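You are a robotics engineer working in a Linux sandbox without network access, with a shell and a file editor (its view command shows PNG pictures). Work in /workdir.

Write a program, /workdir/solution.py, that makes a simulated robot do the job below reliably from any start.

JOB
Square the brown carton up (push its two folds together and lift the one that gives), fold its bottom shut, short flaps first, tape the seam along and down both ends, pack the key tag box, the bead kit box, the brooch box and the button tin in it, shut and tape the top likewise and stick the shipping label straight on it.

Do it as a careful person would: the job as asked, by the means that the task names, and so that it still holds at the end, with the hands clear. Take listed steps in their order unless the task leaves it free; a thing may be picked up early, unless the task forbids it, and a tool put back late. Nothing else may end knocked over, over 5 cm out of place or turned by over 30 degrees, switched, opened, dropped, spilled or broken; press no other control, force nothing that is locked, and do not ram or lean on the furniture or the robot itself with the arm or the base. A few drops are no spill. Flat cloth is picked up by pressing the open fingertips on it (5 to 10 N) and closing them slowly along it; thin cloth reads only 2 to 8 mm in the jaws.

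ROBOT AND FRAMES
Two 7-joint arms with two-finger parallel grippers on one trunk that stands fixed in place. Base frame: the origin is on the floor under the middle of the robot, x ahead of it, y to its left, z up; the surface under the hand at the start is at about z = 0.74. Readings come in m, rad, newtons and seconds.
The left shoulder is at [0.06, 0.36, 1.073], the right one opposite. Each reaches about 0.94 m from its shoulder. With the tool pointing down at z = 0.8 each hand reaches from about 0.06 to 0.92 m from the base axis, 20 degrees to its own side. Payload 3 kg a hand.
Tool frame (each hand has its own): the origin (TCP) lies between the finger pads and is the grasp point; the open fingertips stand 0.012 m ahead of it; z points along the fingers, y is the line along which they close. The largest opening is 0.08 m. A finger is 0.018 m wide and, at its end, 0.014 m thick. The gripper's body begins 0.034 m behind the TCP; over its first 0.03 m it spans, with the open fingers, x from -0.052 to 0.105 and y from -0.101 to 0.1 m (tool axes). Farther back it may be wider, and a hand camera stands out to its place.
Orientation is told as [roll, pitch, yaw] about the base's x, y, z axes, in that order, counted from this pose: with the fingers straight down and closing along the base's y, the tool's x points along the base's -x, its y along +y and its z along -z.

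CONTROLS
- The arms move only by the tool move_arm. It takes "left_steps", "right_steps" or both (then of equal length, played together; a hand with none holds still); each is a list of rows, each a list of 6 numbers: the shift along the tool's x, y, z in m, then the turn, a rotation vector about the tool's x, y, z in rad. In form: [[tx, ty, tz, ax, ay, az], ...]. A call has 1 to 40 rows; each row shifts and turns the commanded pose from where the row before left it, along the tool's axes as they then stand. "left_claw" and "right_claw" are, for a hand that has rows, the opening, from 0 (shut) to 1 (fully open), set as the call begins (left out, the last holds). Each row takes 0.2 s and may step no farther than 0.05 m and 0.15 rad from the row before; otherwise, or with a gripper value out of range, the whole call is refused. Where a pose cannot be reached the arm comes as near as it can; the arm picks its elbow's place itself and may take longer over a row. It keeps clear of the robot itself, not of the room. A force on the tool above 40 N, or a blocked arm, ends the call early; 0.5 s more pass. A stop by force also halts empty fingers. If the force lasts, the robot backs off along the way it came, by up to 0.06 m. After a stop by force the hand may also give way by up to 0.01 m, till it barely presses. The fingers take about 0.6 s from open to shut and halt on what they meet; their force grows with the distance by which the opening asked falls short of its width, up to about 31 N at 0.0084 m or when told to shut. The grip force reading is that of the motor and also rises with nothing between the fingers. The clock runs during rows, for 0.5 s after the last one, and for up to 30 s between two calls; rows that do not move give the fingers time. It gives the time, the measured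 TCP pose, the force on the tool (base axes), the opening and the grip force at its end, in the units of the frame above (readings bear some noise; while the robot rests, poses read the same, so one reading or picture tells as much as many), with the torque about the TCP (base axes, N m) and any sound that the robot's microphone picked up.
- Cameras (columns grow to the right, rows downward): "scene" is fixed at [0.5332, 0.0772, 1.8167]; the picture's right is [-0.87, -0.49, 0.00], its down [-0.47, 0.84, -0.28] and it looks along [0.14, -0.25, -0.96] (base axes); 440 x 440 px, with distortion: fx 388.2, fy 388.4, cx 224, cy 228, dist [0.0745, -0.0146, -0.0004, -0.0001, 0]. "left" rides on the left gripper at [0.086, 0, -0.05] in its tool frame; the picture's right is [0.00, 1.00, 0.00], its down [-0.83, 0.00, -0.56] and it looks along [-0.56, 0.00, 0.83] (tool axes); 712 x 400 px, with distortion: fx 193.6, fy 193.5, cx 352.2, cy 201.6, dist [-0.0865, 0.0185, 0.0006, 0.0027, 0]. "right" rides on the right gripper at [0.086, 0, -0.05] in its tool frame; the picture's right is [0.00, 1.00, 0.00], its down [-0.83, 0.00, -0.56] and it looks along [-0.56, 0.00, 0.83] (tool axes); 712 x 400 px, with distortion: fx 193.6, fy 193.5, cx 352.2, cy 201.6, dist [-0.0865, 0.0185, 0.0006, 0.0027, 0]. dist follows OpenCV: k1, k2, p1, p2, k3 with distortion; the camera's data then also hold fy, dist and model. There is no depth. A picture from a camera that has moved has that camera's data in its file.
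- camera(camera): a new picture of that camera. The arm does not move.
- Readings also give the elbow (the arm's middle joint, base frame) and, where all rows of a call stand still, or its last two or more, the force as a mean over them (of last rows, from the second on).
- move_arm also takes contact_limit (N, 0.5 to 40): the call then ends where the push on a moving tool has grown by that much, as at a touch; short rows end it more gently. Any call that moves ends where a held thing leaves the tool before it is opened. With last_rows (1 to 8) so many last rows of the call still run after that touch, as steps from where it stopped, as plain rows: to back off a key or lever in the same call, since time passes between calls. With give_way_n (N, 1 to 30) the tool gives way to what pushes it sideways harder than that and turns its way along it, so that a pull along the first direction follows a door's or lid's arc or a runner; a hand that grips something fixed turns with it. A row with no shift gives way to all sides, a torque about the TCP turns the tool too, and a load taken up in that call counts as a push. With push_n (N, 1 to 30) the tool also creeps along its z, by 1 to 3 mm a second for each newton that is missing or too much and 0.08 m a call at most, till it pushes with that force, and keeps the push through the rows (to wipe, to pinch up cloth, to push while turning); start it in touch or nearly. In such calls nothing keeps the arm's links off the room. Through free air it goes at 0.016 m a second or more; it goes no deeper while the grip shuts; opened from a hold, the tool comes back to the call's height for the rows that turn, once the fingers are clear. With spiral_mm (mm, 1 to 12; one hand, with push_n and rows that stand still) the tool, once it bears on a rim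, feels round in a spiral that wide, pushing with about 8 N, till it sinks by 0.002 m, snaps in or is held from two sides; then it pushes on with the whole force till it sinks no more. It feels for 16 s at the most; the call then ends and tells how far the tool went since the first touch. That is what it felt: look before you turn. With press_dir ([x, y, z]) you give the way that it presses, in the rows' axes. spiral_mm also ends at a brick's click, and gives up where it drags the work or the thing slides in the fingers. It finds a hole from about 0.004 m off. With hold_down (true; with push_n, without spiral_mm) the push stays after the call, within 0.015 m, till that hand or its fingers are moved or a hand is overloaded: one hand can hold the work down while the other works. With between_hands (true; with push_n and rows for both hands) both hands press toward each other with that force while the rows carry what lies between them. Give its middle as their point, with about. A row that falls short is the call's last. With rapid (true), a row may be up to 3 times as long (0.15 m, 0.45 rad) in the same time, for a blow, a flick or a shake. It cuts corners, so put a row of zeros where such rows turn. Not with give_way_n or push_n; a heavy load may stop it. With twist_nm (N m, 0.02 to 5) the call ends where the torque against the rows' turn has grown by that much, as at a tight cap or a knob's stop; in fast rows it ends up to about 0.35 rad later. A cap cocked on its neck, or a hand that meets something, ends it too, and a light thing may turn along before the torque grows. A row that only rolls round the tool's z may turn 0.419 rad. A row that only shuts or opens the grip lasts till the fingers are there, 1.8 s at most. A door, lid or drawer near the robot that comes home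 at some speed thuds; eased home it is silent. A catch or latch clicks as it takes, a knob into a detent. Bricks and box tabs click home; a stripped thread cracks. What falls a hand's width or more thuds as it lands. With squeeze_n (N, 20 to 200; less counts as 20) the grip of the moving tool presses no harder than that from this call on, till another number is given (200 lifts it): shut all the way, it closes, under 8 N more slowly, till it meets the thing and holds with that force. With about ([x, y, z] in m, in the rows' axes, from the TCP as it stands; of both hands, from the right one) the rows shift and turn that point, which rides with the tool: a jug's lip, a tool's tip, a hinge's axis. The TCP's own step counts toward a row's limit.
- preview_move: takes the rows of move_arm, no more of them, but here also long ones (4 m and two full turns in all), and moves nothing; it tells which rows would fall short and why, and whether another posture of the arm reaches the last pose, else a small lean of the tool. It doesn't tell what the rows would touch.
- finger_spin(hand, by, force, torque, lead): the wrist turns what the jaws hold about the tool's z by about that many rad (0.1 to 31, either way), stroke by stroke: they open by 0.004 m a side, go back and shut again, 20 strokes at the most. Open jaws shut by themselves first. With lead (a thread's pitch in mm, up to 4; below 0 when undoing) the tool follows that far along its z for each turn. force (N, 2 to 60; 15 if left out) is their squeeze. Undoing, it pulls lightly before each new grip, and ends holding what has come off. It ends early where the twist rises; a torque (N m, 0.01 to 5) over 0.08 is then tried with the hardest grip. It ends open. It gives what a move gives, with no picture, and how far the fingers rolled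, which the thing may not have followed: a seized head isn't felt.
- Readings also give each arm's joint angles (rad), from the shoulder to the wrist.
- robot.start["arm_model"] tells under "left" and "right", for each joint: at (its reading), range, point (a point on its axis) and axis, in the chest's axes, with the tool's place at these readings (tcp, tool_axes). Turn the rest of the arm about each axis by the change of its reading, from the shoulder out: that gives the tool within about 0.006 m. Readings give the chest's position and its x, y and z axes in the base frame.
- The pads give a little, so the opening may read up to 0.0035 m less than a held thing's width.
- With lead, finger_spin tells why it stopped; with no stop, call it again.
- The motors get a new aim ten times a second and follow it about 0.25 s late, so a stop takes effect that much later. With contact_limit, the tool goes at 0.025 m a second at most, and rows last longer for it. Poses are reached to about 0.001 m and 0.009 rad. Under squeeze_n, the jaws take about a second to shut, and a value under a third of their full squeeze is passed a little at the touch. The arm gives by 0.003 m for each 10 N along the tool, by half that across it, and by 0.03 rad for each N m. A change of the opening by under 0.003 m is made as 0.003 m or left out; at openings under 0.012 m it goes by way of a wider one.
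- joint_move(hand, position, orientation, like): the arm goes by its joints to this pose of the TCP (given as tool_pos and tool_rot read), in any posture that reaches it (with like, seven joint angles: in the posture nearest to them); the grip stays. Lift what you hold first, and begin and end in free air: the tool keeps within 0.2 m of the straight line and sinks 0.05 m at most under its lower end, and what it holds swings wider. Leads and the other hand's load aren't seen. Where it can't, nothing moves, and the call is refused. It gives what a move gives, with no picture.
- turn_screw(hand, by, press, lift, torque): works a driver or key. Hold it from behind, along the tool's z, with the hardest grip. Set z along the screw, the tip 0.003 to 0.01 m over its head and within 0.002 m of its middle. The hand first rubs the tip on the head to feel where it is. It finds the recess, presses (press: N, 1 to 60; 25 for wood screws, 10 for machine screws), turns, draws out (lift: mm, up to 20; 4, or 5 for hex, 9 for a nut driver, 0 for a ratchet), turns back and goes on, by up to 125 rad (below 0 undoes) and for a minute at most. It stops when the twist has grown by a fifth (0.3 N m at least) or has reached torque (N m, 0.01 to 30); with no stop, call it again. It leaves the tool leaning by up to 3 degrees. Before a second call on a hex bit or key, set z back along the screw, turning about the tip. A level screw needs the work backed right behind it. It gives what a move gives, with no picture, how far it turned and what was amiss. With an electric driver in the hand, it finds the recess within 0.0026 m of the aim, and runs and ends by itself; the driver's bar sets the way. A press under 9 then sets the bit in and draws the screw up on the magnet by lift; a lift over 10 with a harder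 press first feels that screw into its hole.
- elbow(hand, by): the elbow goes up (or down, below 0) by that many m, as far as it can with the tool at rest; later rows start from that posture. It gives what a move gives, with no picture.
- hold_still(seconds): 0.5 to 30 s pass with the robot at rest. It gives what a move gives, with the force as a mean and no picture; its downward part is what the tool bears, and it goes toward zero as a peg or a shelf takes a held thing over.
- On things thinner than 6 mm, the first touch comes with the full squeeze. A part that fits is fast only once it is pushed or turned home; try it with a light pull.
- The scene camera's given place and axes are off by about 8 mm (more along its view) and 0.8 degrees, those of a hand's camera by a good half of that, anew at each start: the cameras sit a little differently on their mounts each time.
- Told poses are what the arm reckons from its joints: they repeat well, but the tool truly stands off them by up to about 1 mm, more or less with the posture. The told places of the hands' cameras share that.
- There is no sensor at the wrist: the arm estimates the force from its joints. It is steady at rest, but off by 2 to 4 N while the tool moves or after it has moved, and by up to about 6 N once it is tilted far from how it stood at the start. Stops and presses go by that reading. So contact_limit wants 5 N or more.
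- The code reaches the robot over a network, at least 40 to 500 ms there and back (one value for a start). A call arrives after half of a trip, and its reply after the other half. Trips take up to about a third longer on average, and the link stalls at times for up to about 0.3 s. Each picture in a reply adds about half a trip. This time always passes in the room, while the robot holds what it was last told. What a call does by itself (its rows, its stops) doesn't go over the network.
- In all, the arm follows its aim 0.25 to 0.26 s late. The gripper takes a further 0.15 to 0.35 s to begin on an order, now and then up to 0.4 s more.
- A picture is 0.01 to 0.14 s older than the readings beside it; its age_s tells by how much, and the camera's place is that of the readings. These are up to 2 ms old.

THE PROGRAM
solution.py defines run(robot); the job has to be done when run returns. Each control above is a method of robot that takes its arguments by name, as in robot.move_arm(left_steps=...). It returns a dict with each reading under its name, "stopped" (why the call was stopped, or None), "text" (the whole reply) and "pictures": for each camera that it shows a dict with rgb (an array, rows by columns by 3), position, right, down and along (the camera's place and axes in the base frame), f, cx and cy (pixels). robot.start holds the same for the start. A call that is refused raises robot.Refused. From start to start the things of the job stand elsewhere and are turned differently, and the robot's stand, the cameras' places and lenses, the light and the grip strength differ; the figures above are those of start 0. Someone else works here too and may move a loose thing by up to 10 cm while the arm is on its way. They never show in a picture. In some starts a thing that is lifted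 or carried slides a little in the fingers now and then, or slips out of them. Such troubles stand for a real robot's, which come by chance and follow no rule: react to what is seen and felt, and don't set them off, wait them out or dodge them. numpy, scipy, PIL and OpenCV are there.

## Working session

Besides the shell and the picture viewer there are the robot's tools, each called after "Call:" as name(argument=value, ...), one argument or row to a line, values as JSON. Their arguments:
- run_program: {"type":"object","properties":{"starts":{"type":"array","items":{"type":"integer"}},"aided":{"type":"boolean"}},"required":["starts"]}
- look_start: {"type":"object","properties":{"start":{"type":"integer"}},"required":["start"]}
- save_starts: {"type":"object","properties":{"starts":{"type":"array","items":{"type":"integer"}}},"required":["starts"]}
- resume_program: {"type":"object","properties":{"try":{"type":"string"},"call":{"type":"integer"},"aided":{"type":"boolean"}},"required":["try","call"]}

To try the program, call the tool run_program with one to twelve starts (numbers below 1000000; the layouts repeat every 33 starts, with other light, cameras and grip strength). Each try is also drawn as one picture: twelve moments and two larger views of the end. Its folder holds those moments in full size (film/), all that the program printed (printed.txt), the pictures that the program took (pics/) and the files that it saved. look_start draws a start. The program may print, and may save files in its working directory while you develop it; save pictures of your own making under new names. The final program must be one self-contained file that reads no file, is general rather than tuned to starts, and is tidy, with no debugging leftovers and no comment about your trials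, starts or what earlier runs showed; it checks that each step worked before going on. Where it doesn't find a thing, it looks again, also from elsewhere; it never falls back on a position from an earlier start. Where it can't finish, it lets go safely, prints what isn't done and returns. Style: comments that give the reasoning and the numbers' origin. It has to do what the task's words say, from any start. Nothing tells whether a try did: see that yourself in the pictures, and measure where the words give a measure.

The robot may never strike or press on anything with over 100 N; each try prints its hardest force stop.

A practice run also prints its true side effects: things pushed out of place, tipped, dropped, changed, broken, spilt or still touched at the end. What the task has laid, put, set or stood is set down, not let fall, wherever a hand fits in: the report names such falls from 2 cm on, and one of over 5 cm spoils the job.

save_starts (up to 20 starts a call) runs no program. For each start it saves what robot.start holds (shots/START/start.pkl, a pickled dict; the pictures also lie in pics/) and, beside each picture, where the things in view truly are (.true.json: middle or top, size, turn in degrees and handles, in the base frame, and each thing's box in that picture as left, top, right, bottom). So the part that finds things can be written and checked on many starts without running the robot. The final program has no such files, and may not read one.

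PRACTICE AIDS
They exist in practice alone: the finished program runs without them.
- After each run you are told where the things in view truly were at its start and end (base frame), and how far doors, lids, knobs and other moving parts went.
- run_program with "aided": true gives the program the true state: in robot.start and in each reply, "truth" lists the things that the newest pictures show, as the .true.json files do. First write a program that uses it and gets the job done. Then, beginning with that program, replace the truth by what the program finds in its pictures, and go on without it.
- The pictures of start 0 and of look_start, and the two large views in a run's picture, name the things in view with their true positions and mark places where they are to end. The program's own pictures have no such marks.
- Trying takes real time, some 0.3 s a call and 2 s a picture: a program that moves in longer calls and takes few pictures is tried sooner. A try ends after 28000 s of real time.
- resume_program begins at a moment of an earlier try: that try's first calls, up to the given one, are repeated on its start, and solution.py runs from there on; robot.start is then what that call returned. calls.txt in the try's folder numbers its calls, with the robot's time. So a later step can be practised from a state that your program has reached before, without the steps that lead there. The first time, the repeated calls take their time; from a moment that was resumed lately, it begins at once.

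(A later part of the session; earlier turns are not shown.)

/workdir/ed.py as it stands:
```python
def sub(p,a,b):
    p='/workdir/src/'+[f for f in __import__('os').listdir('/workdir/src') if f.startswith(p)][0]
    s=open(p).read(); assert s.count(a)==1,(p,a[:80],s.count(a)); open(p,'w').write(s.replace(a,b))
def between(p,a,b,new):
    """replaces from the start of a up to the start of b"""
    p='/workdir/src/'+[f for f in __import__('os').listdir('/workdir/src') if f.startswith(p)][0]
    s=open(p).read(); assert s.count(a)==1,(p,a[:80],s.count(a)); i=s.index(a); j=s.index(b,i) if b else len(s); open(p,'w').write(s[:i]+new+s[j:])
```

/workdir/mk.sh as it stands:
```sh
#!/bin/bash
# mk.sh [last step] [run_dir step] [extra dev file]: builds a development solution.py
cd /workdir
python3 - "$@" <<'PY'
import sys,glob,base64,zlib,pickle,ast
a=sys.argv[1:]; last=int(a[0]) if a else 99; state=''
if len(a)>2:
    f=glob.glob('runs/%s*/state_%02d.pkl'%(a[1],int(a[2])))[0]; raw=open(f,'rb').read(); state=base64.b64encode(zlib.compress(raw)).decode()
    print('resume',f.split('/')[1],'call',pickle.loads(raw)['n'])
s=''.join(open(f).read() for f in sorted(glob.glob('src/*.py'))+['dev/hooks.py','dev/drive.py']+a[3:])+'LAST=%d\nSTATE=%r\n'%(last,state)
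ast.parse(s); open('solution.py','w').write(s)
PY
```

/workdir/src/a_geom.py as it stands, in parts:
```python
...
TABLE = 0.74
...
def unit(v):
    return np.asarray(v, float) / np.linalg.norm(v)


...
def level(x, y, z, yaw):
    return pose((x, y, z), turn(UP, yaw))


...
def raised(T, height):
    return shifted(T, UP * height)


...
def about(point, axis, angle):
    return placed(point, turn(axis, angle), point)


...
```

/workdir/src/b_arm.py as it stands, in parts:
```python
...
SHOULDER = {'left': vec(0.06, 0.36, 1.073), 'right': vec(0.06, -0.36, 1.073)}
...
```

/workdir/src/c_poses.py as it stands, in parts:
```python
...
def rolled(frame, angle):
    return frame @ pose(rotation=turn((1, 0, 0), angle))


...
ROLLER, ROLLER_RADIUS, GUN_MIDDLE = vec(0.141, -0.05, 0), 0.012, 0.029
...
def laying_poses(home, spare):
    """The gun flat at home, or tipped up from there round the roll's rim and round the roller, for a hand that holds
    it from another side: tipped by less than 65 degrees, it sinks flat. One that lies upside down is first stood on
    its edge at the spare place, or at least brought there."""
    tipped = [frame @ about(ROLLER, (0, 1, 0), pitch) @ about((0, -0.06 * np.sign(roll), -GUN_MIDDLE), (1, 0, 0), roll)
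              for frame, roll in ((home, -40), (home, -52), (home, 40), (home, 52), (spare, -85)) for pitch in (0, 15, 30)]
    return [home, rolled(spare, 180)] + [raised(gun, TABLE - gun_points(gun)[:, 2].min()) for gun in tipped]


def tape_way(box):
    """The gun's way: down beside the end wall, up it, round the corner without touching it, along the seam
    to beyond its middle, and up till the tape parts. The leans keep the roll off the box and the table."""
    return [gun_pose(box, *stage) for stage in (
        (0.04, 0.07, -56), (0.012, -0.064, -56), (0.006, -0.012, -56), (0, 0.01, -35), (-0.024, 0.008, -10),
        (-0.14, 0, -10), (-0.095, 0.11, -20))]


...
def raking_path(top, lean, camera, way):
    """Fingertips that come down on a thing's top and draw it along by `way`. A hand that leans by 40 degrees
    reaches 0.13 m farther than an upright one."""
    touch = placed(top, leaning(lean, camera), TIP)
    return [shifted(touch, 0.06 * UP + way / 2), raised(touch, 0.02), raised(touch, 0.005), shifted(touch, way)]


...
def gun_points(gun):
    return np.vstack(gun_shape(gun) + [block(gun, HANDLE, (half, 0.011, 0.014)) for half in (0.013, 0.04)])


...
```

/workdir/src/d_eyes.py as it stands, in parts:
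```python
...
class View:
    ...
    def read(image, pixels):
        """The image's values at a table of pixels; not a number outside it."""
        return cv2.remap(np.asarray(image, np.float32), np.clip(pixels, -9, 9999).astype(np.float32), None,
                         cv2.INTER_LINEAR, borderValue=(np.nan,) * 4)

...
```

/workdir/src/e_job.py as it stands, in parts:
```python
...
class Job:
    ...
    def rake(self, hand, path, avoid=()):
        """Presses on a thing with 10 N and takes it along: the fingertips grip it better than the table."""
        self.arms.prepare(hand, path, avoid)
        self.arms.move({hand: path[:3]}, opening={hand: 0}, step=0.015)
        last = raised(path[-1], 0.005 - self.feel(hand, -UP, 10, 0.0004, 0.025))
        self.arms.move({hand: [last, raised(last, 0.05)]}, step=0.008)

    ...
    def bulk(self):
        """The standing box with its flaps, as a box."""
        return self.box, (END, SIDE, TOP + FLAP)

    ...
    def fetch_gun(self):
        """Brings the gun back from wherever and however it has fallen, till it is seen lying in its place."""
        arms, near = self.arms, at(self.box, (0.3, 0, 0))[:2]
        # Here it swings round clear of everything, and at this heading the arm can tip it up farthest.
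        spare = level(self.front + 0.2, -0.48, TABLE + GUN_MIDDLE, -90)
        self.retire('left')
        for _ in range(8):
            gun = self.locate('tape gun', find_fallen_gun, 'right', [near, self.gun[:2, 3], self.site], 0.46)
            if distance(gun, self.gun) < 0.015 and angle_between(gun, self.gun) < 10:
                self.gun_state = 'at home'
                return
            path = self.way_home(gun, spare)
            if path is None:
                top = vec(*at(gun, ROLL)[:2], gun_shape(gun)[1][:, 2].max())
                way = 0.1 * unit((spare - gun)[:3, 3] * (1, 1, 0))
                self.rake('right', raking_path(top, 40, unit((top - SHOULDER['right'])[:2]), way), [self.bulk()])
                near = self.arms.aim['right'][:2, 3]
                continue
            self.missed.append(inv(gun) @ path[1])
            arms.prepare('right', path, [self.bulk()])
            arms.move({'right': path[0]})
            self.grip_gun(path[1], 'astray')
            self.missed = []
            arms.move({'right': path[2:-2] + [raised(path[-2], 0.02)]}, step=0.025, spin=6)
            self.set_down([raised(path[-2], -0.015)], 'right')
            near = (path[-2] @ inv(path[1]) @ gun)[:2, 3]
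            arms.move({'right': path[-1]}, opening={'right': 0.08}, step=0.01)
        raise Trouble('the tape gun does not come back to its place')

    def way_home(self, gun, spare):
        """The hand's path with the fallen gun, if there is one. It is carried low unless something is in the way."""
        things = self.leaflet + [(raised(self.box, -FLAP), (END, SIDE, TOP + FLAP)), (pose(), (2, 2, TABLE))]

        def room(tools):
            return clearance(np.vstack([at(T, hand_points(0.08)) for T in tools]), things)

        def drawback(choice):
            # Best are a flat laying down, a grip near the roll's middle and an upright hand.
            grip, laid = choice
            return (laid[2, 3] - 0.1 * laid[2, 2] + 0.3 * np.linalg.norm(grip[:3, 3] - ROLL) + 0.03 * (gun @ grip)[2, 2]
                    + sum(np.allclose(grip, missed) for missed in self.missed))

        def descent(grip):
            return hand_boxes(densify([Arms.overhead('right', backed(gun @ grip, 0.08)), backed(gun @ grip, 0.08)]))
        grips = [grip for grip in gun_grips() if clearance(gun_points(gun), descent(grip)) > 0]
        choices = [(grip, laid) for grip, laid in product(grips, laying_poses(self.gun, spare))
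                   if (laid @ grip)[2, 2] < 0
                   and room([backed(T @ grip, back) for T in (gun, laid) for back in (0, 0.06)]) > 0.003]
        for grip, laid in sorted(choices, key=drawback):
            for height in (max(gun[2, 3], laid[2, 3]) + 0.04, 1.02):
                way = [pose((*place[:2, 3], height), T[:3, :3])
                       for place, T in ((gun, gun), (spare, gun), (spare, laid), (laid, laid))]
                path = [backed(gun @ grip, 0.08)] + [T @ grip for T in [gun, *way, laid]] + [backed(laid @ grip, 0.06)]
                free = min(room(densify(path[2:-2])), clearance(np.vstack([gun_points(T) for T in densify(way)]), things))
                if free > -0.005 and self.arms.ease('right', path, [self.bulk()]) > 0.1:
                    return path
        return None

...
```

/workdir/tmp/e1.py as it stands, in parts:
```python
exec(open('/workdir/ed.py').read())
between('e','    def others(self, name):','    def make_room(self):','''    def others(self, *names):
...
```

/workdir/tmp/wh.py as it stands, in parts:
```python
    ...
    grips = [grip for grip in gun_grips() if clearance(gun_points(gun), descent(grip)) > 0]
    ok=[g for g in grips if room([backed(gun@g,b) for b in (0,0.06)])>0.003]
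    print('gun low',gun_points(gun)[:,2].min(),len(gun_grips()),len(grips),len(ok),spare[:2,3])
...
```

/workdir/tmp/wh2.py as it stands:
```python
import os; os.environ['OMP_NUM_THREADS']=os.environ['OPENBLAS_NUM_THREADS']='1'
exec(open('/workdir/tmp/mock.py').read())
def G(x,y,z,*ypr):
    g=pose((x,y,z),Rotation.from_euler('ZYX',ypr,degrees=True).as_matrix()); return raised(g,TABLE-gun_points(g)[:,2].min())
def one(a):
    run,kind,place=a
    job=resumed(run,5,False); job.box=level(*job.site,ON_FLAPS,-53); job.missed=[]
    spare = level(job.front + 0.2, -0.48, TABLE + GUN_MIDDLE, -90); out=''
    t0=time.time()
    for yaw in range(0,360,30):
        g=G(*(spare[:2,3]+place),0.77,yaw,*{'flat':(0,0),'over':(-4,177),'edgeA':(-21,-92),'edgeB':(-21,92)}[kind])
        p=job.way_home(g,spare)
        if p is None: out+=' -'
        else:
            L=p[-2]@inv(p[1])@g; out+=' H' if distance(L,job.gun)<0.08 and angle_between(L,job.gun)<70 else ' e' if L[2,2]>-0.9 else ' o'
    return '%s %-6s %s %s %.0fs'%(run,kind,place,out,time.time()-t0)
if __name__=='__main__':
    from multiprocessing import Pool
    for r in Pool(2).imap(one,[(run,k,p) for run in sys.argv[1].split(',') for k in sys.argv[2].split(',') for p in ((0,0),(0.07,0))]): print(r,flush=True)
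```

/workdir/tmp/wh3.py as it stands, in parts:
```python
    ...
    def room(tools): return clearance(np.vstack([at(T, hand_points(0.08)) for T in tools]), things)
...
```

```bash
cd /workdir; cp -r src old/src_133; python3 - <<'EOF'
exec(open('/workdir/ed.py').read())
between('c','    tipped = [frame @ about(ROLLER','def tape_way','''    leans = [(home, roll) for roll in (-40, -52, 40, 52)] + [(spare @ level(0, 0, 0, yaw), -85) for yaw in (-45, 0, 45)]
    tipped = [frame @ about(ROLLER, (0, 1, 0), pitch) @ about((0, -0.06 * np.sign(roll), -GUN_MIDDLE), (1, 0, 0), roll)
              for frame, roll in leans for pitch in (0, 15, 30)]
    upside_down = rolled(spare @ level(0, 0, 0, 180), 180)
    return [home, upside_down] + [raised(gun, TABLE - gun_points(gun)[:, 2].min()) for gun in tipped]


''')
sub('e','''                   if (laid @ grip)[2, 2] < 0
                   and room(''','''                   if room(''')
EOF
grep -n "def laying_poses" -A14 src/c_poses.py; cd tmp; time python3 wh2.py 133_start21,133_start9 over,edgeA,edgeB,flat
```

```text
167:def laying_poses(home, spare):
168-    """The gun flat at home, or tipped up from there round the roll's rim and round the roller, for a hand that holds
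169-    it from another side: tipped by less than 65 degrees, it sinks flat. One that lies upside down is first stood on
170-    its edge at the spare place, or at least brought there."""
171-    leans = [(home, roll) for roll in (-40, -52, 40, 52)] + [(spare @ level(0, 0, 0, yaw), -85) for yaw in (-45, 0, 45)]
172-    tipped = [frame @ about(ROLLER, (0, 1, 0), pitch) @ about((0, -0.06 * np.sign(roll), -GUN_MIDDLE), (1, 0, 0), roll)
173-              for frame, roll in leans for pitch in (0, 15, 30)]
174-    upside_down = rolled(spare @ level(0, 0, 0, 180), 180)
175-    return [home, upside_down] + [raised(gun, TABLE - gun_points(gun)[:, 2].min()) for gun in tipped]
176-
177-
178-def tape_way(box):
179-    """The gun's way: down beside the end wall, up it, round the corner without touching it, along the seam
180-    to beyond its middle, and up till the tape parts. The leans keep the roll off the box and the table."""
181-    return [gun_pose(box, *stage) for stage in (
133_start21 over   (0, 0)  e e e e e e e e e e e e 13s
133_start21 over   (0.07, 0)  e e e e e - - - - e e e 23s
133_start21 edgeA  (0, 0)  H H H H H e - e H H H H 100s
133_start21 edgeA  (0.07, 0)  H H H H e - - e e H H H 134s
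133_start21 edgeB  (0, 0)  H H H H H - - H H H H H 41s
133_start21 edgeB  (0.07, 0)  H H H H - - - - H H H H 58s
133_start21 flat   (0, 0)  H H H H H H H H H H H H 8s
133_start21 flat   (0.07, 0)  H H H H H H H H H H H H 7smultiprocessing.pool.RemoteTraceback: 
"""
Traceback (most recent call last):
  File "/workdir/tmp/wh2.py", line 7, in one
    job=resumed(run,5,False); job.box=level(*job.site,ON_FLAPS,-53); job.missed=[]
  File "<string>", line 54, in resumed
FileNotFoundError: [Errno 2] No such file or directory: '/workdir/runs/133_start9/state_05.pkl'
"""

The above exception was the direct cause of the following exception:

Traceback (most recent call last):
  File "/workdir/tmp/wh2.py", line 19, in <module>
    for r in Pool(2).imap(one,[(run,k,p) for run in sys.argv[1].split(',') for k in sys.argv[2].split(',') for p in ((0,0),(0.07,0))]): print(r,flush=True)
             ~~~~~~~~~~~~^^^^^^^^^^^^^^^^^^^^^^^^^^^^^^^^^^^^^^^^^^^^^^^^^^^^^^^^^^^^^^^^^^^^^^^^^^^^^^^^^^^^^^^^^^^^^^^^^^^^^^^^^^^^^
FileNotFoundError: [Errno 2] No such file or directory: '/workdir/runs/133_start9/state_05.pkl'

real	3m32.913s
user	6m22.816s
sys	0m0.102s
```

```bash
cd /workdir; cat dev/drive.py dev/drops.py dev/dA.py; ls runs/133_start21; grep -n "FAILED\|STEP\|Trouble" runs/133_start21/log.txt | cut -c1-200 | head -40; tail -30 runs/133_start21/log.txt | sed 's/ q\[[^]]*\]//g' | cut -c1-200
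```

```text
import base64, zlib, traceback, sys
P=None; RECORD=[]; SUP=[0]; USE_TRUTH=False
def _wrapfit():
    global fit
    f=fit
    def g(*a,**k):
        r=f(*a,**k); SUP[0]=r[1]; return r
    fit=g
_wrapfit()
_picture=Job.picture
def picture(self,hand):
    v=_picture(self,hand); v.n=P.n; v.k=P.k-1; v.truth={n:P.truth[n] for n in P.fresh}; return v
Job.picture=picture
def seen_truth(views):
    T={}
    for v in views: T.update(getattr(v,'truth',{}))
    return T
def record(name,views,args,res):
    RECORD.append(dict(name=name,ordinals=[getattr(v,'k',0) for v in views],pics=[(getattr(v,'n',0),v.hand) for v in views],mounts={h:m.copy() for h,m in views[0].mounts.items()},tables={v.hand:v.table for v in views},args=args,res=res,truth=seen_truth(views)))
    pickle.dump(RECORD,open('record.pkl','wb'))
def errtext(F,c,yaw,per):
    if F is None: return 'NONE s%.2f'%SUP[0]
    return 'e %.1f %.1f %.1f s%.2f'%(*(1000*(F[:2,3]-np.array(c[:2]))),wrap(heading(F[:3,0])-yaw,per),SUP[0])
def rigid(fname,truthof):
    f=globals()[fname]
    def g(views,table,*a,**k):
        F=f(views,table,*a,**k); t=truthof(seen_truth(views),*a); record(fname,views,(a,k),F)
        log('  SEE#%d'%P.n,fname[5:],*a[:1]*(fname=='find_good'),'at',None if F is None else np.round(np.r_[F[:2,3],heading(F[:3,0])],3),errtext(F,*t) if t else 's%.2f'%SUP[0])
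        return F
    globals()[fname]=g
def t_flat(T):
    if 'brown carton' in T: t=T['brown carton']; return at(level(*t['centre'],t['yaw']),(0.075,0,0)),t['yaw'],360
def t_named(n,add=0,per=360):
    return lambda T:(T[n]['centre'],T[n]['yaw']+add,per) if n in T else None
rigid('find_flat',lambda T,*a:t_flat(T)); rigid('find_gun',t_named('red tape gun')); rigid('find_label',t_named('shipping label',90))
rigid('find_good',lambda T,n,h:t_named(n,90*('brooch' in n),180 if 'tin' not in n else 1e-3)(T))
_ffg=find_fallen_gun
def find_fallen_gun(views,table):
    F=_ffg(views,table); record('find_fallen_gun',views,(table,),F); t=seen_truth(views).get('red tape gun')
    log('  SEE#%d'%P.n,'fallen','NONE' if F is None else '%s ypr %s'%(fmt(np.round(F[:3,3],3)),fmt(np.round(Rotation.from_matrix(F[:3,:3]).as_euler('ZYX',degrees=True)))),'s%.2f'%SUP[0],'true',t and (t['centre'],t['yaw'],t['tilt']))
    return F
_ffo=find_fallen_good
def find_fallen_good(views,table,name):
    F=_ffo(views,table,name); record('find_fallen_good',views,(table,name),F); t=seen_truth(views).get(name)
    log('  SEE#%d'%P.n,'fallen',name,'NONE' if F is None else '%s x %s z %s'%(fmt(np.round(F[:3,3],3)),fmt(np.round(F[:3,0],2)),fmt(np.round(F[:3,2],2))),'s%.2f'%SUP[0],'true',t and (t['centre'],t['yaw'],t['tilt']))
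    return F
_way_home=Job.way_home
def way_home(self,gun,turning):
    p=_way_home(self,gun,turning)
    if p is None: log('  PLAN none')
    else:
        g=inv(gun)@p[1]; L=inv(self.gun)@p[-2]@inv(g); log('  PLAN grip',np.round(g[:3,3],3),'z',np.round(g[:3,2],2),'laid ypr',np.round(Rotation.from_matrix(L[:3,:3]).as_euler('ZYX',degrees=True)))
    return p
Job.way_home=way_home
def t_box(T,guess):
    c={n:np.array(T[n]['centre']) for n in ('brown carton','back wall','left wall','right wall') if n in T}
    if 'brown carton' in c and 'back wall' in c: m=(c['brown carton']+c['back wall'])/2
    elif 'left wall' in c and 'right wall' in c: m=(c['left wall']+c['right wall'])/2
    else: return None
    u=np.array(T['back wall']['pivot'])-c['back wall'] if 'back wall' in T else turn(UP,T['brown carton']['yaw'])[:,0] if 'brown carton' in T else c['right wall']-c['left wall']
    g=heading(guess[:3,0]); B=level(*m,g+wrap(heading(u)-g,180)); fl={}
    for n,t in T.items():
        if n.endswith('flap'):
            p=at(inv(B),t['pivot'])
            if p[2]>0.03: fl[max(FLAPS,key=lambda f:np.dot(FLAPS[f],p[:2]/(END,SIDE)))]=t['now']
    walls=[T[n]['now'] for n in ('left wall','back wall','right wall') if n in T]
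    return B,[fl.get(f,np.nan) for f in FLAPS],walls
_find_carton=find_carton
def find_carton(views,frame_of,guess,upper,lower):
    res=_find_carton(views,frame_of,guess,upper,lower); t=t_box(seen_truth(views),guess); lying=frame_of(guess,0)[2,2]<0.5
    record('find_carton',views,(lying,guess,np.array(upper),lower),res); upper=upper[0]
    out='NONE s%.2f'%SUP[0] if res is None else 'at %s skew %.0f flaps %s'%(fmt(np.round(np.r_[res[0][:2,3],heading(res[0][:3,0])],3)),res[1],fmt(np.round(res[2])))
    if t:
        B,fl,walls=t; out+=' '+errtext(None if res is None else res[0],B[:3,3],heading(B[:3,0]),180)+' true z%.3f %s walls %s'%(B[2,3],fmt(np.round(fl)),fmt(np.round(walls)))
        if USE_TRUTH:
            good=level(*B[:2,3],guess[2,3],heading(B[:3,0]))
            if res is None or distance(res[0],good)>0.004 or angle_between(res[0],good)>3: out+=' USED TRUTH'; res=(good,0,np.array(upper,float))
            if not lying: res=(res[0],res[1],np.where(np.isfinite(fl),fl,upper))
    elif res is not None: out+=' s%.2f'%SUP[0]
    log('  SEE#%d'%P.n,'tube' if lying else 'box',out)
    return res
def logged(fname,text):
    f=globals()[fname]
    def g(view,*a):
        r=f(view,*a); V=[view] if isinstance(view,View) else list(view); record(fname,V,a,r); log('  CHECK#%d'%P.n,fname,text(view,r,*a)); return r
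    globals()[fname]=g
def _t(views,r,box,end):
    points = at(box, [[(end * x, y, TOP) for x in sweep(0, 0.1, 0.01)] for y in (-0.008, 0.008, -0.05, 0.05)])
    reds = [view.read(view.tint[..., 0], view.pixels(points)) for view in views]
    return '%d %s share %.2f'%(end,r,np.any([red[:2] > red[2:] + 0.07 for red in reds], 0).mean())
logged('taped',_t)
logged('in_box',lambda view,r,box,name:'%s %d'%(name[:4],r))
logged('on_feeder',lambda view,r,label:'%s %.2f'%(r,np.nanmedian(view.read(view.light,view.pixels(at(label,[[(x,y,0) for x in sweep(-0.02,0.05,0.005)] for y in sweep(-0.03,0.03,0.005)]))))))
logged('find_stuck_label',lambda V,r,goal:'NONE s%.2f'%SUP[0] if r is None else 'off %s %.1f s%.2f'%(fmt(np.round((inv(goal)@r)[:2,3],3)),heading((inv(goal)@r)[:3,0]),SUP[0]))
_run_tape=Job.run_tape
def gun_in_hand(self,tag):
    P.camera(camera='right')
    if 'red tape gun' in P.fresh:
        t=P.truth['red tape gun']; G=self.arms.measured('right')@inv(GUN_GRIP)
        log('  INHAND#%d'%P.n,tag,np.round(1000*at(inv(G),t['centre']),1),'tilt',t['tilt'],'told %.1f'%np.degrees(np.arccos(G[2,2])))
def run_tape(self):
    gun_in_hand(self,'before'); _run_tape(self); gun_in_hand(self,'after')
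Job.run_tape=run_tape
def save_state(job,k):
    d={n:v for n,v in job.__dict__.items() if n not in ('robot','arms','views')}
    pickle.dump(dict(job=d,tables=[v.table for v in job.views.values()],aim=job.arms.aim,now={k:v for k,v in job.arms.now.items() if k not in('pictures','truth')},n=P.n,step=k),open('state_%02d.pkl'%k,'wb'))
def restore(robot):
    global P
    S=pickle.loads(zlib.decompress(base64.b64decode(STATE))) if STATE else None
    P=Proxy(robot,S['n'] if S else 0)
    if S:
        job=Job.__new__(Job); job.__dict__.update(dict(leaflet=[],former=[],inside={},gun_state='at home',missed=[],handled=None,half={n:h for n,(_,h) in GOODS.items()})); job.__dict__.update(S['job']); job.robot=P; P.start=S['now']; job.arms=Arms(P); job.arms.aim=S['aim']; job.arms.fixtures=job.fixtures() if S['step'] else []; job.__dict__.setdefault('needed',work_points()+(*job.site,0))
        job.views={h:type('V',(),dict(table=t)) for h,t in zip(HANDS,S['tables'])}
        for h in HANDS: job.picture(h)
    else: job=Job(P)
    return job,S
def run(robot):
    job,S=restore(robot)
    for k,(name,step) in enumerate(job.steps()):
        if S and k<S['step'] or k>LAST: continue
        save_state(job,k); log('STEP',k,name,'call',P.n,'t%.0f'%job.arms.now['time_s'],'site',job.site)
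        def watched():
            try: step()
            except Exception as e:
                log('FAILED',name,repr(e)[:120],' < '.join('%s:%d'%(f.name,f.lineno) for f in traceback.extract_tb(e.__traceback__)[::-1][:5])); P.tell('scene'); FAILS.extend([k]*(not isinstance(e,Slipped)))
                if FAILS.count(k)>=GIVE_UP or not isinstance(e,Trouble): raise SystemError(repr(e)[:100])
                raise
        try:
            if not job.attempt(name,watched): log('GAVE UP'); return
        except SystemError as e:
            log('GAVE UP'); print('GAVE UP',name,e); return
        if k==0: log('  mounts',*[np.round(m*(1e3,1e3,1e3,57.3,57.3,57.3),2) for m in job.mounts.values()],'front %.3f'%job.front,*[np.round(np.r_[at(F,(-.15,0,-.2))[:2],h[1]],3) for F,h in job.leaflet])
    save_state(job,min(k,LAST)+1); log('DONE t%.0f'%job.arms.now['time_s'])
FAILS=[]; GIVE_UP=3
def print(*a,**k):
    import builtins
    builtins.print(*([x[:110] if isinstance(x,str) else x for x in a] if 'file' not in k else a),**k)
def recover(job):
    for _ in range(5):
        try:
            job.let_go(); job.fetch_gun(); log('RECOVERED'); return True
        except Trouble as e:
            log('FAILED fetch',repr(e)[:120],' < '.join('%s:%d'%(f.name,f.lineno) for f in traceback.extract_tb(e.__traceback__)[::-1][:5]))
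    log('GAVE UP'); return False
def run(robot):
    job,S=restore(robot); arms=job.arms
    if CALL: P.n=CALL+2
    arms.now=P.hold_still(seconds=0.5); arms.aim={h:arms.measured(h) for h in HANDS}
    if BOX:
        job.box=level(*BOX[:2],ON_FLAPS,BOX[2]); job.flaps=np.full(4,90.); job.gun_state='astray'
        if not recover(job): return
    for stage,share in DROPS:
        log('DROP',stage,share,'call',P.n)
        try:
            job.measure_box(); job.spin(TAPE_YAW-heading(job.box[:3,0]))
            arms.prepare('right', [raised(job.gun, 0.17) @ GUN_GRIP, job.gun @ GUN_GRIP])
            arms.prepare('left', [hold_pose(job.box, 0.08), hold_pose(job.box, 0)])
            arms.move({'left': hold_pose(job.box, 0.07)}, opening={'left': 0.08})
            arms.move({'left': hold_pose(job.box, -0.007)}, step=0.008)
            job.take_gun()
            way=[g@GUN_GRIP for g in tape_way(job.box)]
            if stage<0:
                mid=job.ways_to_tape(job.gun)[2][1]; arms.move({'right':blend(arms.aim['right'],mid,share)},step=0.03,spin=6)
            else:
                way=[raised(T,0.006)for T in way]; way=[arms.aim['right']]+way
                arms.move({'right':way[1:stage+1]+[blend(way[stage],way[stage+1],share)]},step=0.02,spin=5)
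            arms.grip({'right':0.08})
        except Trouble as e: log('FAILED drop',repr(e)[:100])
        if not recover(job): return
    log('DONE')
CALL=373; BOX=(0.547,-0.093,-52); DROPS=[(-1,0.4),(5,0.5),(1,0.9),(-1,0.2)]
calls.txt
film
film.png
log.txt
pics
printed.txt
record.pkl
solution.py
state_00.pkl
state_01.pkl
state_02.pkl
state_03.pkl
state_04.pkl
state_05.pkl
1:STEP 0 looking at the table call 0 t0 site [0.62 -0.11]
23:STEP 1 making room call 19 t32 site [0.62 -0.11]
62:STEP 2 squaring the carton up call 59 t114 site [0.62 -0.11]
72:FAILED squaring the carton up Trouble('stopped in row 8 (right hand): the force on the tool passed its limit at 40 N (the readings are from after the  arrive:307 < move:290 < square_up:1595 < watch
101:STEP 3 standing it bottom up call 99 t196 site [0.62 -0.11]
114:STEP 4 folding the bottom call 112 t236 site [0.62 -0.11]
169:STEP 5 taping the bottom call 172 t379 site [0.62 -0.11]
198:FAILED taping the bottom Slipped('what was held has left the hand') arrive:305 < move:290 < take_gun:1778 < tape:1751 < watched:2199
366:FAILED taping the bottom Trouble('the right hand feels nothing where the carton should be') feel:1233 < run_tape:1796 < run_tape:2178 < tape:1752 < watched:2199
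545:FAILED taping the bottom Trouble('the tape gun does not come back to its place') fetch_gun:1852 < tape:1738 < watched:2199
705:FAILED taping the bottom Trouble('the tape gun does not come back to its place') fetch_gun:1852 < tape:1738 < watched:2199
  SEE#708 fallen [0.68 -0.472 0.765] ypr [148 -4 177] s0.65 true ([0.68, -0.473, 0.767], 149.0, 176)
  PLAN none
#709 t1672  R [0.699 -0.457 1.1] F[0 -0.7 -0.9] w0.0798 
#710 t1677  R [0.651 -0.446 0.817] F[-1.1 -1.7 -1.1] w0.0000 
#711 t1678  R [0.651 -0.446 0.818] F[-0.9 -1.8 -1.3] w0.0000 
#712 t1679  R [0.651 -0.446 0.814] F[-2.6 0.2 1.9] w0.0000 
#713 t1680  R [0.65 -0.445 0.814] F[-2.2 2.3 6.8] w0.0000 
#714 t1681  R [0.65 -0.445 0.813] F[-2.6 3.2 8.3] w0.0000 
#715 t1686  R [0.748 -0.469 0.86] F[-0.2 -1.9 -2.1] w0.0000 
#716 t1688  R [0.748 -0.468 1.101] F[-0.2 -1.8 0.7] w0.0000 
#717 t1695 joint_move R [0.551 -0.396 1.104] F[-1.8 -1.3 -1.3] w0.0000 
#718 t1696  R [0.551 -0.396 1.104] F[-1.6 -1.5 -1.1] w0.0800 
#720 t1699  R [0.576 -0.588 1.104] F[-0.7 2.2 -1.2] w0.0800 
#721 t1700  R [0.576 -0.588 1.104] F[-0.1 2.3 -1.4] w0.0800 
#723 t1701  R [0.576 -0.588 1.104] F[-0.2 2.4 -1.3] w0.0800 
#724 t1706 joint_move R [0.621 -0.607 1.104] F[-1 0.3 0.5] w0.0800 
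#725 t1708  R [0.726 -0.665 1.104] F[0.7 -1 -0.5] w0.0800 
  SEE#726 fallen [0.773 -0.499 0.765] ypr [144 -3 177] s0.67 true ([0.774, -0.5, 0.767], 145.0, 176)
  PLAN none
#727 t1716  R [0.621 -0.607 1.104] F[0.4 1.2 -0.3] w0.0800 
#728 t1718 joint_move R [0.698 -0.456 1.099] F[0 -0.5 0.1] w0.0800 
#729 t1723  R [0.745 -0.472 0.817] F[-0.8 0.5 -0.9] w0.0000 
#730 t1724  R [0.745 -0.471 0.817] F[-0.6 0.5 -1.7] w0.0000 
#731 t1725  R [0.745 -0.47 0.814] F[-1.4 0.2 2.3] w0.0000 
#732 t1726  R [0.745 -0.47 0.814] F[-1.1 1.9 4.7] w0.0000 
#733 t1728  R [0.745 -0.469 0.814] F[-2.3 2 7.9] w0.0000 
#734 t1732  R [0.65 -0.44 0.859] F[0.1 -2.2 -0.7] w0.0000 
FAILED taping the bottom Trouble('the tape gun does not come back to its place') fetch_gun:1852 < tape:1738 < watched:2199
  TRUTH#735  bbf=90 btf=0 bw=92 fbf=90 ftf=-0 lbf=90 ltf=28 lw=88 carton [0.678, -0.065, 0.866] yaw 129.0 tilt 90 gun [0.686, -0.468, 0.769] yaw 150.0 tilt 179
GAVE UP
```

```bash
cd /workdir; python3 - <<'EOF'
exec(open('/workdir/ed.py').read())
sub('e','''                way = 0.1 * unit((spare - gun)[:3, 3] * (1, 1, 0))
                self.rake('right', raking_path(top, 40, unit((top - SHOULDER['right'])[:2]), way), [self.bulk()])
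''','''                way = (spare - gun)[:3, 3] * (1, 1, 0) - (0.06, 0, 0)       # there the arm reaches every side of it
                way *= min(1, 0.1 / np.linalg.norm(way))
                self.rake('right', raking_path(top, 40, unit((top - SHOULDER['right'])[:2]), way), [self.bulk()])
''')
EOF
cd tmp; sed -i 's/for p in ((0,0),(0.07,0))/for p in eval(sys.argv[3])/' wh2.py; time python3 wh2.py 133_start21 over,edgeA,edgeB '[(-0.06,0)]'; tail -3 ../runs/133_start21/calls.txt | cut -c1-150; cd ..; echo "CALL=734; BOX=(0.62,-0.11,-51); DROPS=[]" > dev/dB.py; grep "SEE.*box" runs/133_start21/log.txt | tail -1; ./mk.sh 99 133_start21 5 dev/drops.py dev/dB.py
```

```text
133_start21 over   (-0.06, 0)  e e e e e e e e e e e e 12s
133_start21 edgeA  (-0.06, 0)  H H H H H e e H H H H H 81s
133_start21 edgeB  (-0.06, 0)  H H H H H H H H H H H H 29s
733 1727.6 s move_arm
734 1732.2 s move_arm
735 1732.3 s camera
  SEE#573 box at [0.614 -0.109 -50.859] skew 2 flaps [90 84 92 90] e -2.9 2.6 1.5 s0.52 true z0.866 [90 90 90 90] walls [88 92 88]
resume 133_start21 call 172
real	1m21.245s
user	2m1.324s
sys	0m0.091s
```

```bash
cd /workdir; echo "CALL=734; BOX=(0.614,-0.109,-51); DROPS=[(-1,0.4),(5,0.5)]" > dev/dB.py; ./mk.sh 99 133_start21 5 dev/drops.py dev/dB.py; cat lg2.sh
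```

```text
resume 133_start21 call 172
#!/bin/bash
# short report of the latest run
N=$(ls /workdir/runs | sort | tail -1 | cut -d_ -f1)
for R in /workdir/runs/${N}_start*; do echo "== $R"; grep -E "FAIL|DONE|GAVE|REF|thud|passed its|stuck_label|on_feeder|NONE|None" $R/log.txt | cut -c1-${1:-170}; grep in_box $R/log.txt | awk '{printf "%s:%s ",$3,$4}'; echo;  grep "CHECK.*taped" $R/log.txt | awk '{printf "%s ",$6}'; echo; grep INHAND $R/log.txt | sed 's/.*\[/[/; s/ told.*//' | tr '\n' ' '; echo; grep -E "^STEP" $R/log.txt | sed 's/.*call //; s/ t.*//' | tr '\n' ' '; echo; done; date
```

Call:
resume_program(
  try="133_start21",
  call=734,
  aided=true,
)

```text
start 21: the program ran to its end; ended at 2401 s after 261 calls; force stops 1, the hardest at 40 N; side effects: none; picture: runs/134_start21/film.png
truly, at the start (base frame, m): brown carton middle [0.707, -0.031, 0.742], turned -102.0 degrees; key tag box middle [0.56, 0.02, 0.754], turned -102.0 degrees; brown carton inside top [0.663, -0.022, 0.818], turned -102.0 degrees; bead kit box middle [0.631, 0.213, 0.757], turned -175.0 degrees; brooch box middle [0.744, 0.255, 0.756], turned -164.0 degrees; button tin middle [0.744, 0.151, 0.754], turned -95.0 degrees; shipping label middle [0.875, 0.167, 0.815], turned -75.0 degrees; brown carton back bottom flap middle [0.589, -0.159, 0.751], turned to 0.0 degrees (shut 90.0, open 0.0); brown carton back wall middle [0.676, -0.178, 0.751], turned to 178.0 degrees (shut 90.0, open 0.0); brown carton front bottom flap middle [0.62, -0.013, 0.742], turned to 0.0 degrees (shut 90.0, open 0.0); brown carton left bottom flap middle [0.631, 0.021, 0.748], turned to 0.0 degrees (shut 90.0, open 0.0); brown carton back top flap middle [0.763, -0.196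, 0.751], turned to 0.0 degrees (shut 90.0, open 0.0); brown carton left wall middle [0.714, 0.003, 0.748], turned to 2.0 degrees (shut 90.0, open 0.0); label feeder middle [0.9, 0.173, 0.777], turned -75.0 degrees; brown carton front top flap middle [0.794, -0.049, 0.742], turned to 0.0 degrees (shut 90.0, open 0.0); brown carton left top flap middle [0.797, -0.014, 0.748], turned to 0.0 degrees (shut 90.0, open 0.0)
truly, at the end (base frame, m): brown carton middle [0.674, -0.063, 0.866], turned 129.0 degrees; key tag box middle [0.576, 0.321, 0.754], turned 180.0 degrees; brown carton inside top [0.614, -0.111, 0.911], turned 129.0 degrees; bead kit box middle [0.631, 0.213, 0.757], turned -175.0 degrees; brooch box middle [0.744, 0.255, 0.756], turned -164.0 degrees; button tin middle [0.68, 0.32, 0.754], turned -95.0 degrees; shipping label middle [0.875, 0.167, 0.815], turned -75.0 degrees; red tape gun middle [0.841, -0.466, 0.769], turned 12.0 degrees
truly, parts that move: brown carton back bottom flap turns from 90 (shut) to 0 (open) degrees: 0 at the start, -1.4 to 90.4 on the way, 90.3 at the end; brown carton back wall turns from 90 (shut) to 0 (open) degrees: 178 at the start, 45 to 178 on the way, 91.9 at the end; brown carton front bottom flap turns from 90 (shut) to 0 (open) degrees: 0 at the start, 0 to 90.4 on the way, 90.3 at the end; brown carton left bottom flap turns from 90 (shut) to 0 (open) degrees: 0 at the start, 0 to 149.4 on the way, 90.6 at the end; brown carton back top flap turns from 90 (shut) to 0 (open) degrees: 0 at the start, -0.5 to 3 on the way, 0.4 at the end; brown carton left wall turns from 90 (shut) to 0 (open) degrees: 2 at the start, 2 to 135 on the way, 88.1 at the end; brown carton front top flap turns from 90 (shut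) to 0 (open) degrees: 0 at the start, -0.9 to 2.3 on the way, 0.4 at the end; brown carton left top flap turns from 90 (shut) to 0 (open) degrees: 0 at the start, 0 to 53.9 on the way, 26.7 at the end
```

```bash
cd /workdir; grep -E "SEE|PLAN|FAIL|RECOV|DROP|DONE|GAVE|thud" runs/134_start21/log.txt | cut -c1-170
```

```text
  SEE#750 fallen [0.906 -0.32 0.77] ypr [149 0 -2] s0.74 true ([0.904, -0.321, 0.769], 148.0, 0)
  PLAN none
  SEE#769 fallen [0.821 -0.374 0.771] ypr [149 -1 -2] s0.71 true ([0.82, -0.374, 0.769], 148.0, 0)
  PLAN none
  SEE#788 fallen [0.736 -0.427 0.77] ypr [150 -0 -2] s0.73 true ([0.736, -0.427, 0.769], 149.0, 0)
  PLAN grip [-0.045 -0.016 0.003] z [0 0 -1] laid ypr [-0 0 0]
  SEE#809 fallen [0.841 -0.464 0.77] ypr [13 -0 -2] s0.68 true ([0.841, -0.465, 0.769], 12.0, 0)
RECOVERED
DROP -1 0.4 call 809
  SEE#815 box at [0.613 -0.111 -51.529] skew 1 flaps [88 87 92 91] e -1.7 1.3 1.2 s0.51 true z0.866 [90 90 90 90] walls [88 92 88]
  SEE#822 gun at [0.84 -0.464 13.036] e -1.0 1.3 1.0 s0.75
#830 t2015  R [0.758 -0.414 1.078] F[0.6 1.9 -2.9] w0.0800 q[-1.28 0.78 1.42 1.97 1.23 0.05 -0.26] >> heard: thud
  SEE#847 fallen [0.72 -0.492 0.77] ypr [23 -1 -0] s0.68 true ([0.722, -0.492, 0.769], 22.0, 0)
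  SEE#858 fallen [0.721 -0.491 0.769] ypr [23 -0 0] s0.76 true ([0.722, -0.492, 0.769], 22.0, 0)
  PLAN grip [-0.045 -0.016 0.003] z [0 0 -1] laid ypr [-0 0 0]
FAILED fetch Slipped('what was held has left the hand') arrive:305 < move:290 < fetch_gun:1855 < recover:2223
  SEE#879 fallen [0.717 -0.5 0.77] ypr [28 -1 -0] s0.69 true ([0.718, -0.501, 0.769], 26.0, 0)
  SEE#891 fallen [0.718 -0.499 0.77] ypr [27 -1 -2] s0.75 true ([0.718, -0.501, 0.769], 26.0, 0)
  PLAN grip [-0.045 -0.017 0.003] z [-0 0 -1] laid ypr [0 0 0]
  SEE#913 fallen [0.842 -0.464 0.769] ypr [13 -0 -1] s0.68 true ([0.842, -0.466, 0.769], 12.0, 0)
RECOVERED
DROP 5 0.5 call 913
  SEE#919 box at [0.611 -0.108 -51.313] skew 2 flaps [89 86 92 90] e -3.1 1.8 1.5 s0.52 true z0.866 [90 90 90 90] walls [88 92 88]
  SEE#927 gun at [0.841 -0.464 13.283] e -1.3 1.6 1.3 s0.78
#942 t2284 joint_move R [0.601 -0.271 1.104] F[-0.4 1.4 -2.5] w0.0798 q[-1.45 0.73 1.89 2.18 -1.05 1.17 1.22] >> heard: snap, thud
  SEE#951 fallen [0.829 -0.439 0.787] ypr [-53 -7 93] s0.67 true ([0.828, -0.439, 0.786], -54.0, 90)
  PLAN grip [0.02 0.038 0] z [0.5 -0.87 0] laid ypr [0 0 40]
  SEE#973 fallen [0.852 -0.49 0.769] ypr [24 0 -0] s0.68 true ([0.852, -0.491, 0.769], 23.0, 0)
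  PLAN grip [-0.045 -0.016 0.003] z [0 0 -1] laid ypr [-0 0 0]
  SEE#995 fallen [0.841 -0.465 0.77] ypr [13 -0 -1] s0.71 true ([0.841, -0.466, 0.769], 12.0, 0)
RECOVERED
DONE
```

```bash
cd /workdir; sed -n 468,548p src/e_job.py; for r in 133_start21 133_start28; do grep -n -B9 -A6 "FAILED squaring" runs/$r/log.txt | sed 's/ q\[[^]]*\]//g' | cut -c1-230; done
```

```text
    def square_up(self):
        if self.flat is None:
            return

        def plan(flat):
            stages = [fold_poses(flat, angle, 0.003) for angle in range(0, 136, 5)]
            return {hand: [raised(fold_poses(flat, 0, -0.012)[hand], 0.1)] + together(stages)[hand][:number]
                    for hand, number in (('left', 22), ('right', 28))}
        flat = self.approach('flat carton', self.see_flat, self.flat, plan)
        move, across = self.arms.move, flat[:3, 0]

        def lifted(press):
            poses = fold_poses(flat, 0, press)
            return {**poses, 'left': shifted(poses['left'], UP * 0.04 + across * 0.002)}

        def opened(angle, rise=0.):
            return fold_poses(flat, angle, np.interp(angle, (14, 35), (0.009, 0.004)), rise)

        def right_alone(angles, press, down):
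            return {'right': [fold_poses(flat, angle, press, down=down)['right'] for angle in angles]}

        beside = fold_poses(flat, 0, -0.012)
        move({hand: [raised(T, 0.03), raised(T, 0.004)] for hand, T in beside.items()},
             opening={hand: 0.04 for hand in HANDS}, step=0.012, dwell=1)
        move(beside, step=0.001)        # the fingertips come down to the table itself
        move(fold_poses(flat, 0, 0.007), step=0.002)
        # Lifting the left fold by 0.04 m while the folds are pushed together makes the tube spring open.
        move(lifted(0.007), step=0.006)
        # It takes up to 25 N and a moment. The arms give way, so 0.016 m on each side are about 31 N.
        move(lifted(0.016), step=0.001, dwell=8)
        move(together([opened(14, 10), opened(18, 5), opened(22)]), step=0.004)
        move(together([opened(angle) for angle in range(25, 71, 5)]), step=0.01, spin=3)
        move(together([fold_poses(flat, angle, 0.006, down=0.003) for angle in range(75, 106, 5)]), step=0.006)
        # The creases spring back, so the right hand goes on alone to 137 degrees; then the tube rests square.
        move(right_alone([105], 0.006, 0.005), step=0.003)
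        left = self.arms.aim['left']
        move({'left': [shifted(left, 0.02 * (UP - across)), shifted(left, 0.15 * UP - 0.13 * across)]}, step=0.02)
        move(right_alone(range(110, 131, 5), 0.002, 0.005), step=0.008)
        move(right_alone((135, 137), 0.002, 0.004), step=0.004)
        move(right_alone(range(130, 79, -5), 0, 0.003), step=0.012)
        self.flat, self.box = None, rolled(raised(flat, SIDE), 90)
        move({'right': shifted(self.arms.aim['right'], 0.03 * across + 0.06 * UP)}, step=0.01)
        self.measure_box()

    def roll(self, box, goal, along):
        """Clamps the box by its ends, gives it a quarter turn in the air and sets it down at `goal`."""
        paths = {}
        for hand in HANDS:
            choices = roll_paths(hand, box, goal, along)
            paths[hand] = choices[self.arms.easiest(hand, choices)]
        self.arms.prepare_all(paths, self.site)

        def go(part, **options):
            self.arms.move({hand: path[part] for hand, path in paths.items()}, **options)
        go(0, opening={hand: 0.035 for hand in HANDS})
        go(1, step=0.006)
        go(slice(2, -2), step=0.02, spin=5)
        go(slice(-2, None), step=0.008)
        self.arms.move({hand: shifted(path[-1], 0.15 * UP + 0.02 * OUTWARD[hand] * goal[:3, 0])
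                        for hand, path in paths.items()})

    def stand_up(self):
        if self.box[2, 2] < 0.5:
            goal = level(*self.site, ON_FLAPS, WORK_YAW)
            self.roll(self.box, goal, 0.02)
            self.box = goal
            self.measure_box()

    def turn_over(self):
        if not self.bottom:
            self.spin(WORK_YAW - heading(self.box[:3, 0]))
            goal = rolled(level(*self.site, TABLE + SIDE, WORK_YAW), 90)
            self.roll(rolled(self.box, 180), raised(goal, 0.002), -0.02)
            self.box, self.bottom, self.flaps = goal, 90, np.zeros(4)
            self.measure_box()
        if self.box[2, 2] < 0.5:
            goal = level(*self.site, ON_BOTTOM, WORK_YAW)
            self.roll(self.box, raised(goal, 0.003), 0.035)
            self.box = goal
            self.measure_box()

63-#60 t118  L [0.619 0.099 1.1] F[0.1 0.2 -0.7] w0.0798 
64-#61 t120  R [0.622 -0.316 1.1] F[1.8 0.3 -0.9] w0.0795 
65-#62 t122  L [0.619 0.098 0.853] F[-1.1 0.5 0.6] w0.0798 R [0.622 -0.316 0.853] F[-1 0.5 -1.8] w0.0795 
66-  SEE#64 flat at [0.622 -0.109 -89.236] e -1.4 -0.5 0.8 s0.55
67-#65 t125  L [0.62 0.099 0.756] F[-0.1 0.8 -0.2] w0.0398 R [0.624 -0.315 0.756] F[0.8 0.7 -1.2] w0.0397 
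68-#66 t127  L [0.62 0.099 0.752] F[-0.4 0.7 -0.7] w0.0398 R [0.624 -0.315 0.753] F[1.1 0.5 -0.9] w0.0397 
69-#67 t129  L [0.62 0.086 0.752] F[0 13.6 1.7] w0.0398 R [0.624 -0.302 0.753] F[1.9 -11.2 -2.3] w0.0397 
70-#68 t131  L [0.621 0.084 0.79] F[-0.3 13.5 -2.2] w0.0398 R [0.624 -0.302 0.752] F[2.3 -12.9 -3.4] w0.0397 
71-#69 t133  L [0.621 0.083 0.791] F[0.3 -0.6 -1] w0.0398 R [0.623 -0.301 0.752] F[0.1 1.5 -2.6] w0.0397 >> stopped in row 8 (right hand): the force on the tool passed its limit at 40 N (the readings are from after the stop); the 
72:FAILED squaring the carton up Trouble('stopped in row 8 (right hand): the force on the tool passed its limit at 40 N (the readings are from after the  arrive:307 < move:290 < square_up:1595 < watched:2199
73-  TRUTH#70  bbf=0 btf=0 bw=178 lbf=0 ltf=0 lw=2 rbf=0 rtf=0 rw=2 carton [0.623, -0.032, 0.742] yaw -89.0 tilt 0
74-#71 t135  L [0.622 0.084 0.791] F[0.8 -0.6 -0.8] w0.0539 
75-#72 t137  L [0.622 0.083 0.88] F[2.1 0.3 -1.4] w0.0539 
76-#73 t138  R [0.624 -0.302 0.752] F[-0.1 1.5 -2.5] w0.0536 
77-#74 t141  R [0.624 -0.302 0.843] F[2 2.6 0.1] w0.0536 
78-#75 t143  R [0.623 -0.316 1.1] F[0.2 2.6 -2.6] w0.0536 
86-#83 t171  L [0.602 0.097 1.101] F[-0.4 -0.9 -1] w0.0799 
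87-#84 t174  R [0.633 -0.316 1.1] F[1 -1.3 -0.2] w0.0799 
88-#85 t176  L [0.602 0.097 0.854] F[0.4 -1.5 0.8] w0.0799 R [0.633 -0.316 0.853] F[0.6 0.3 1.7] w0.0799 
89-  SEE#87 flat at [0.618 -0.11 -85.799] e 0.5 0.2 1.2 s0.51
90-#88 t179  L [0.602 0.097 0.757] F[0 0.6 1.1] w0.0397 R [0.634 -0.315 0.756] F[0.6 -1.1 0.7] w0.0400 
91-#89 t181  L [0.602 0.097 0.753] F[-0.6 0.9 1] w0.0397 R [0.634 -0.315 0.753] F[0.6 -1.4 0.9] w0.0400 
92-#90 t183  L [0.604 0.084 0.753] F[-1.9 13.7 3] w0.0400 R [0.633 -0.302 0.753] F[0.9 -14.6 2.8] w0.0402 
93-#91 t185  L [0.605 0.082 0.792] F[-1.5 13.6 -0.3] w0.0397 R [0.633 -0.303 0.753] F[1.6 -14.1 1.2] w0.0402 
94-#92 t188  L [0.605 0.081 0.791] F[-1.2 -0.1 0.6] w0.0397 R [0.632 -0.302 0.753] F[0.6 -1 0] w0.0400 >> stopped in row 8 (right hand): the force on the tool passed its limit at 40 N (the readings are from after the stop); the co
95:FAILED squaring the carton up Trouble('stopped in row 8 (right hand): the force on the tool passed its limit at 40 N (the readings are from after the  arrive:307 < move:290 < square_up:1595 < watched:2199
96-  TRUTH#93  bbf=0 btf=0 bw=178 lbf=0 ltf=0 lw=2 rbf=-0 rtf=0 rw=2 carton [0.615, -0.033, 0.742] yaw -86.0 tilt 0
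97-#94 t189  L [0.605 0.081 0.791] F[-1 -0.3 0.6] w0.0537 
98-#95 t191  L [0.605 0.082 0.881] F[-0.1 0.1 -0.7] w0.0537 
99-#96 t192  R [0.632 -0.302 0.753] F[0.5 -1 0] w0.0540 
100-#97 t195  R [0.632 -0.302 0.843] F[0.6 -0.9 0.5] w0.0540 
101-#98 t197  L [0.602 0.098 1.1] F[0 -1.3 0.2] w0.0537 
```

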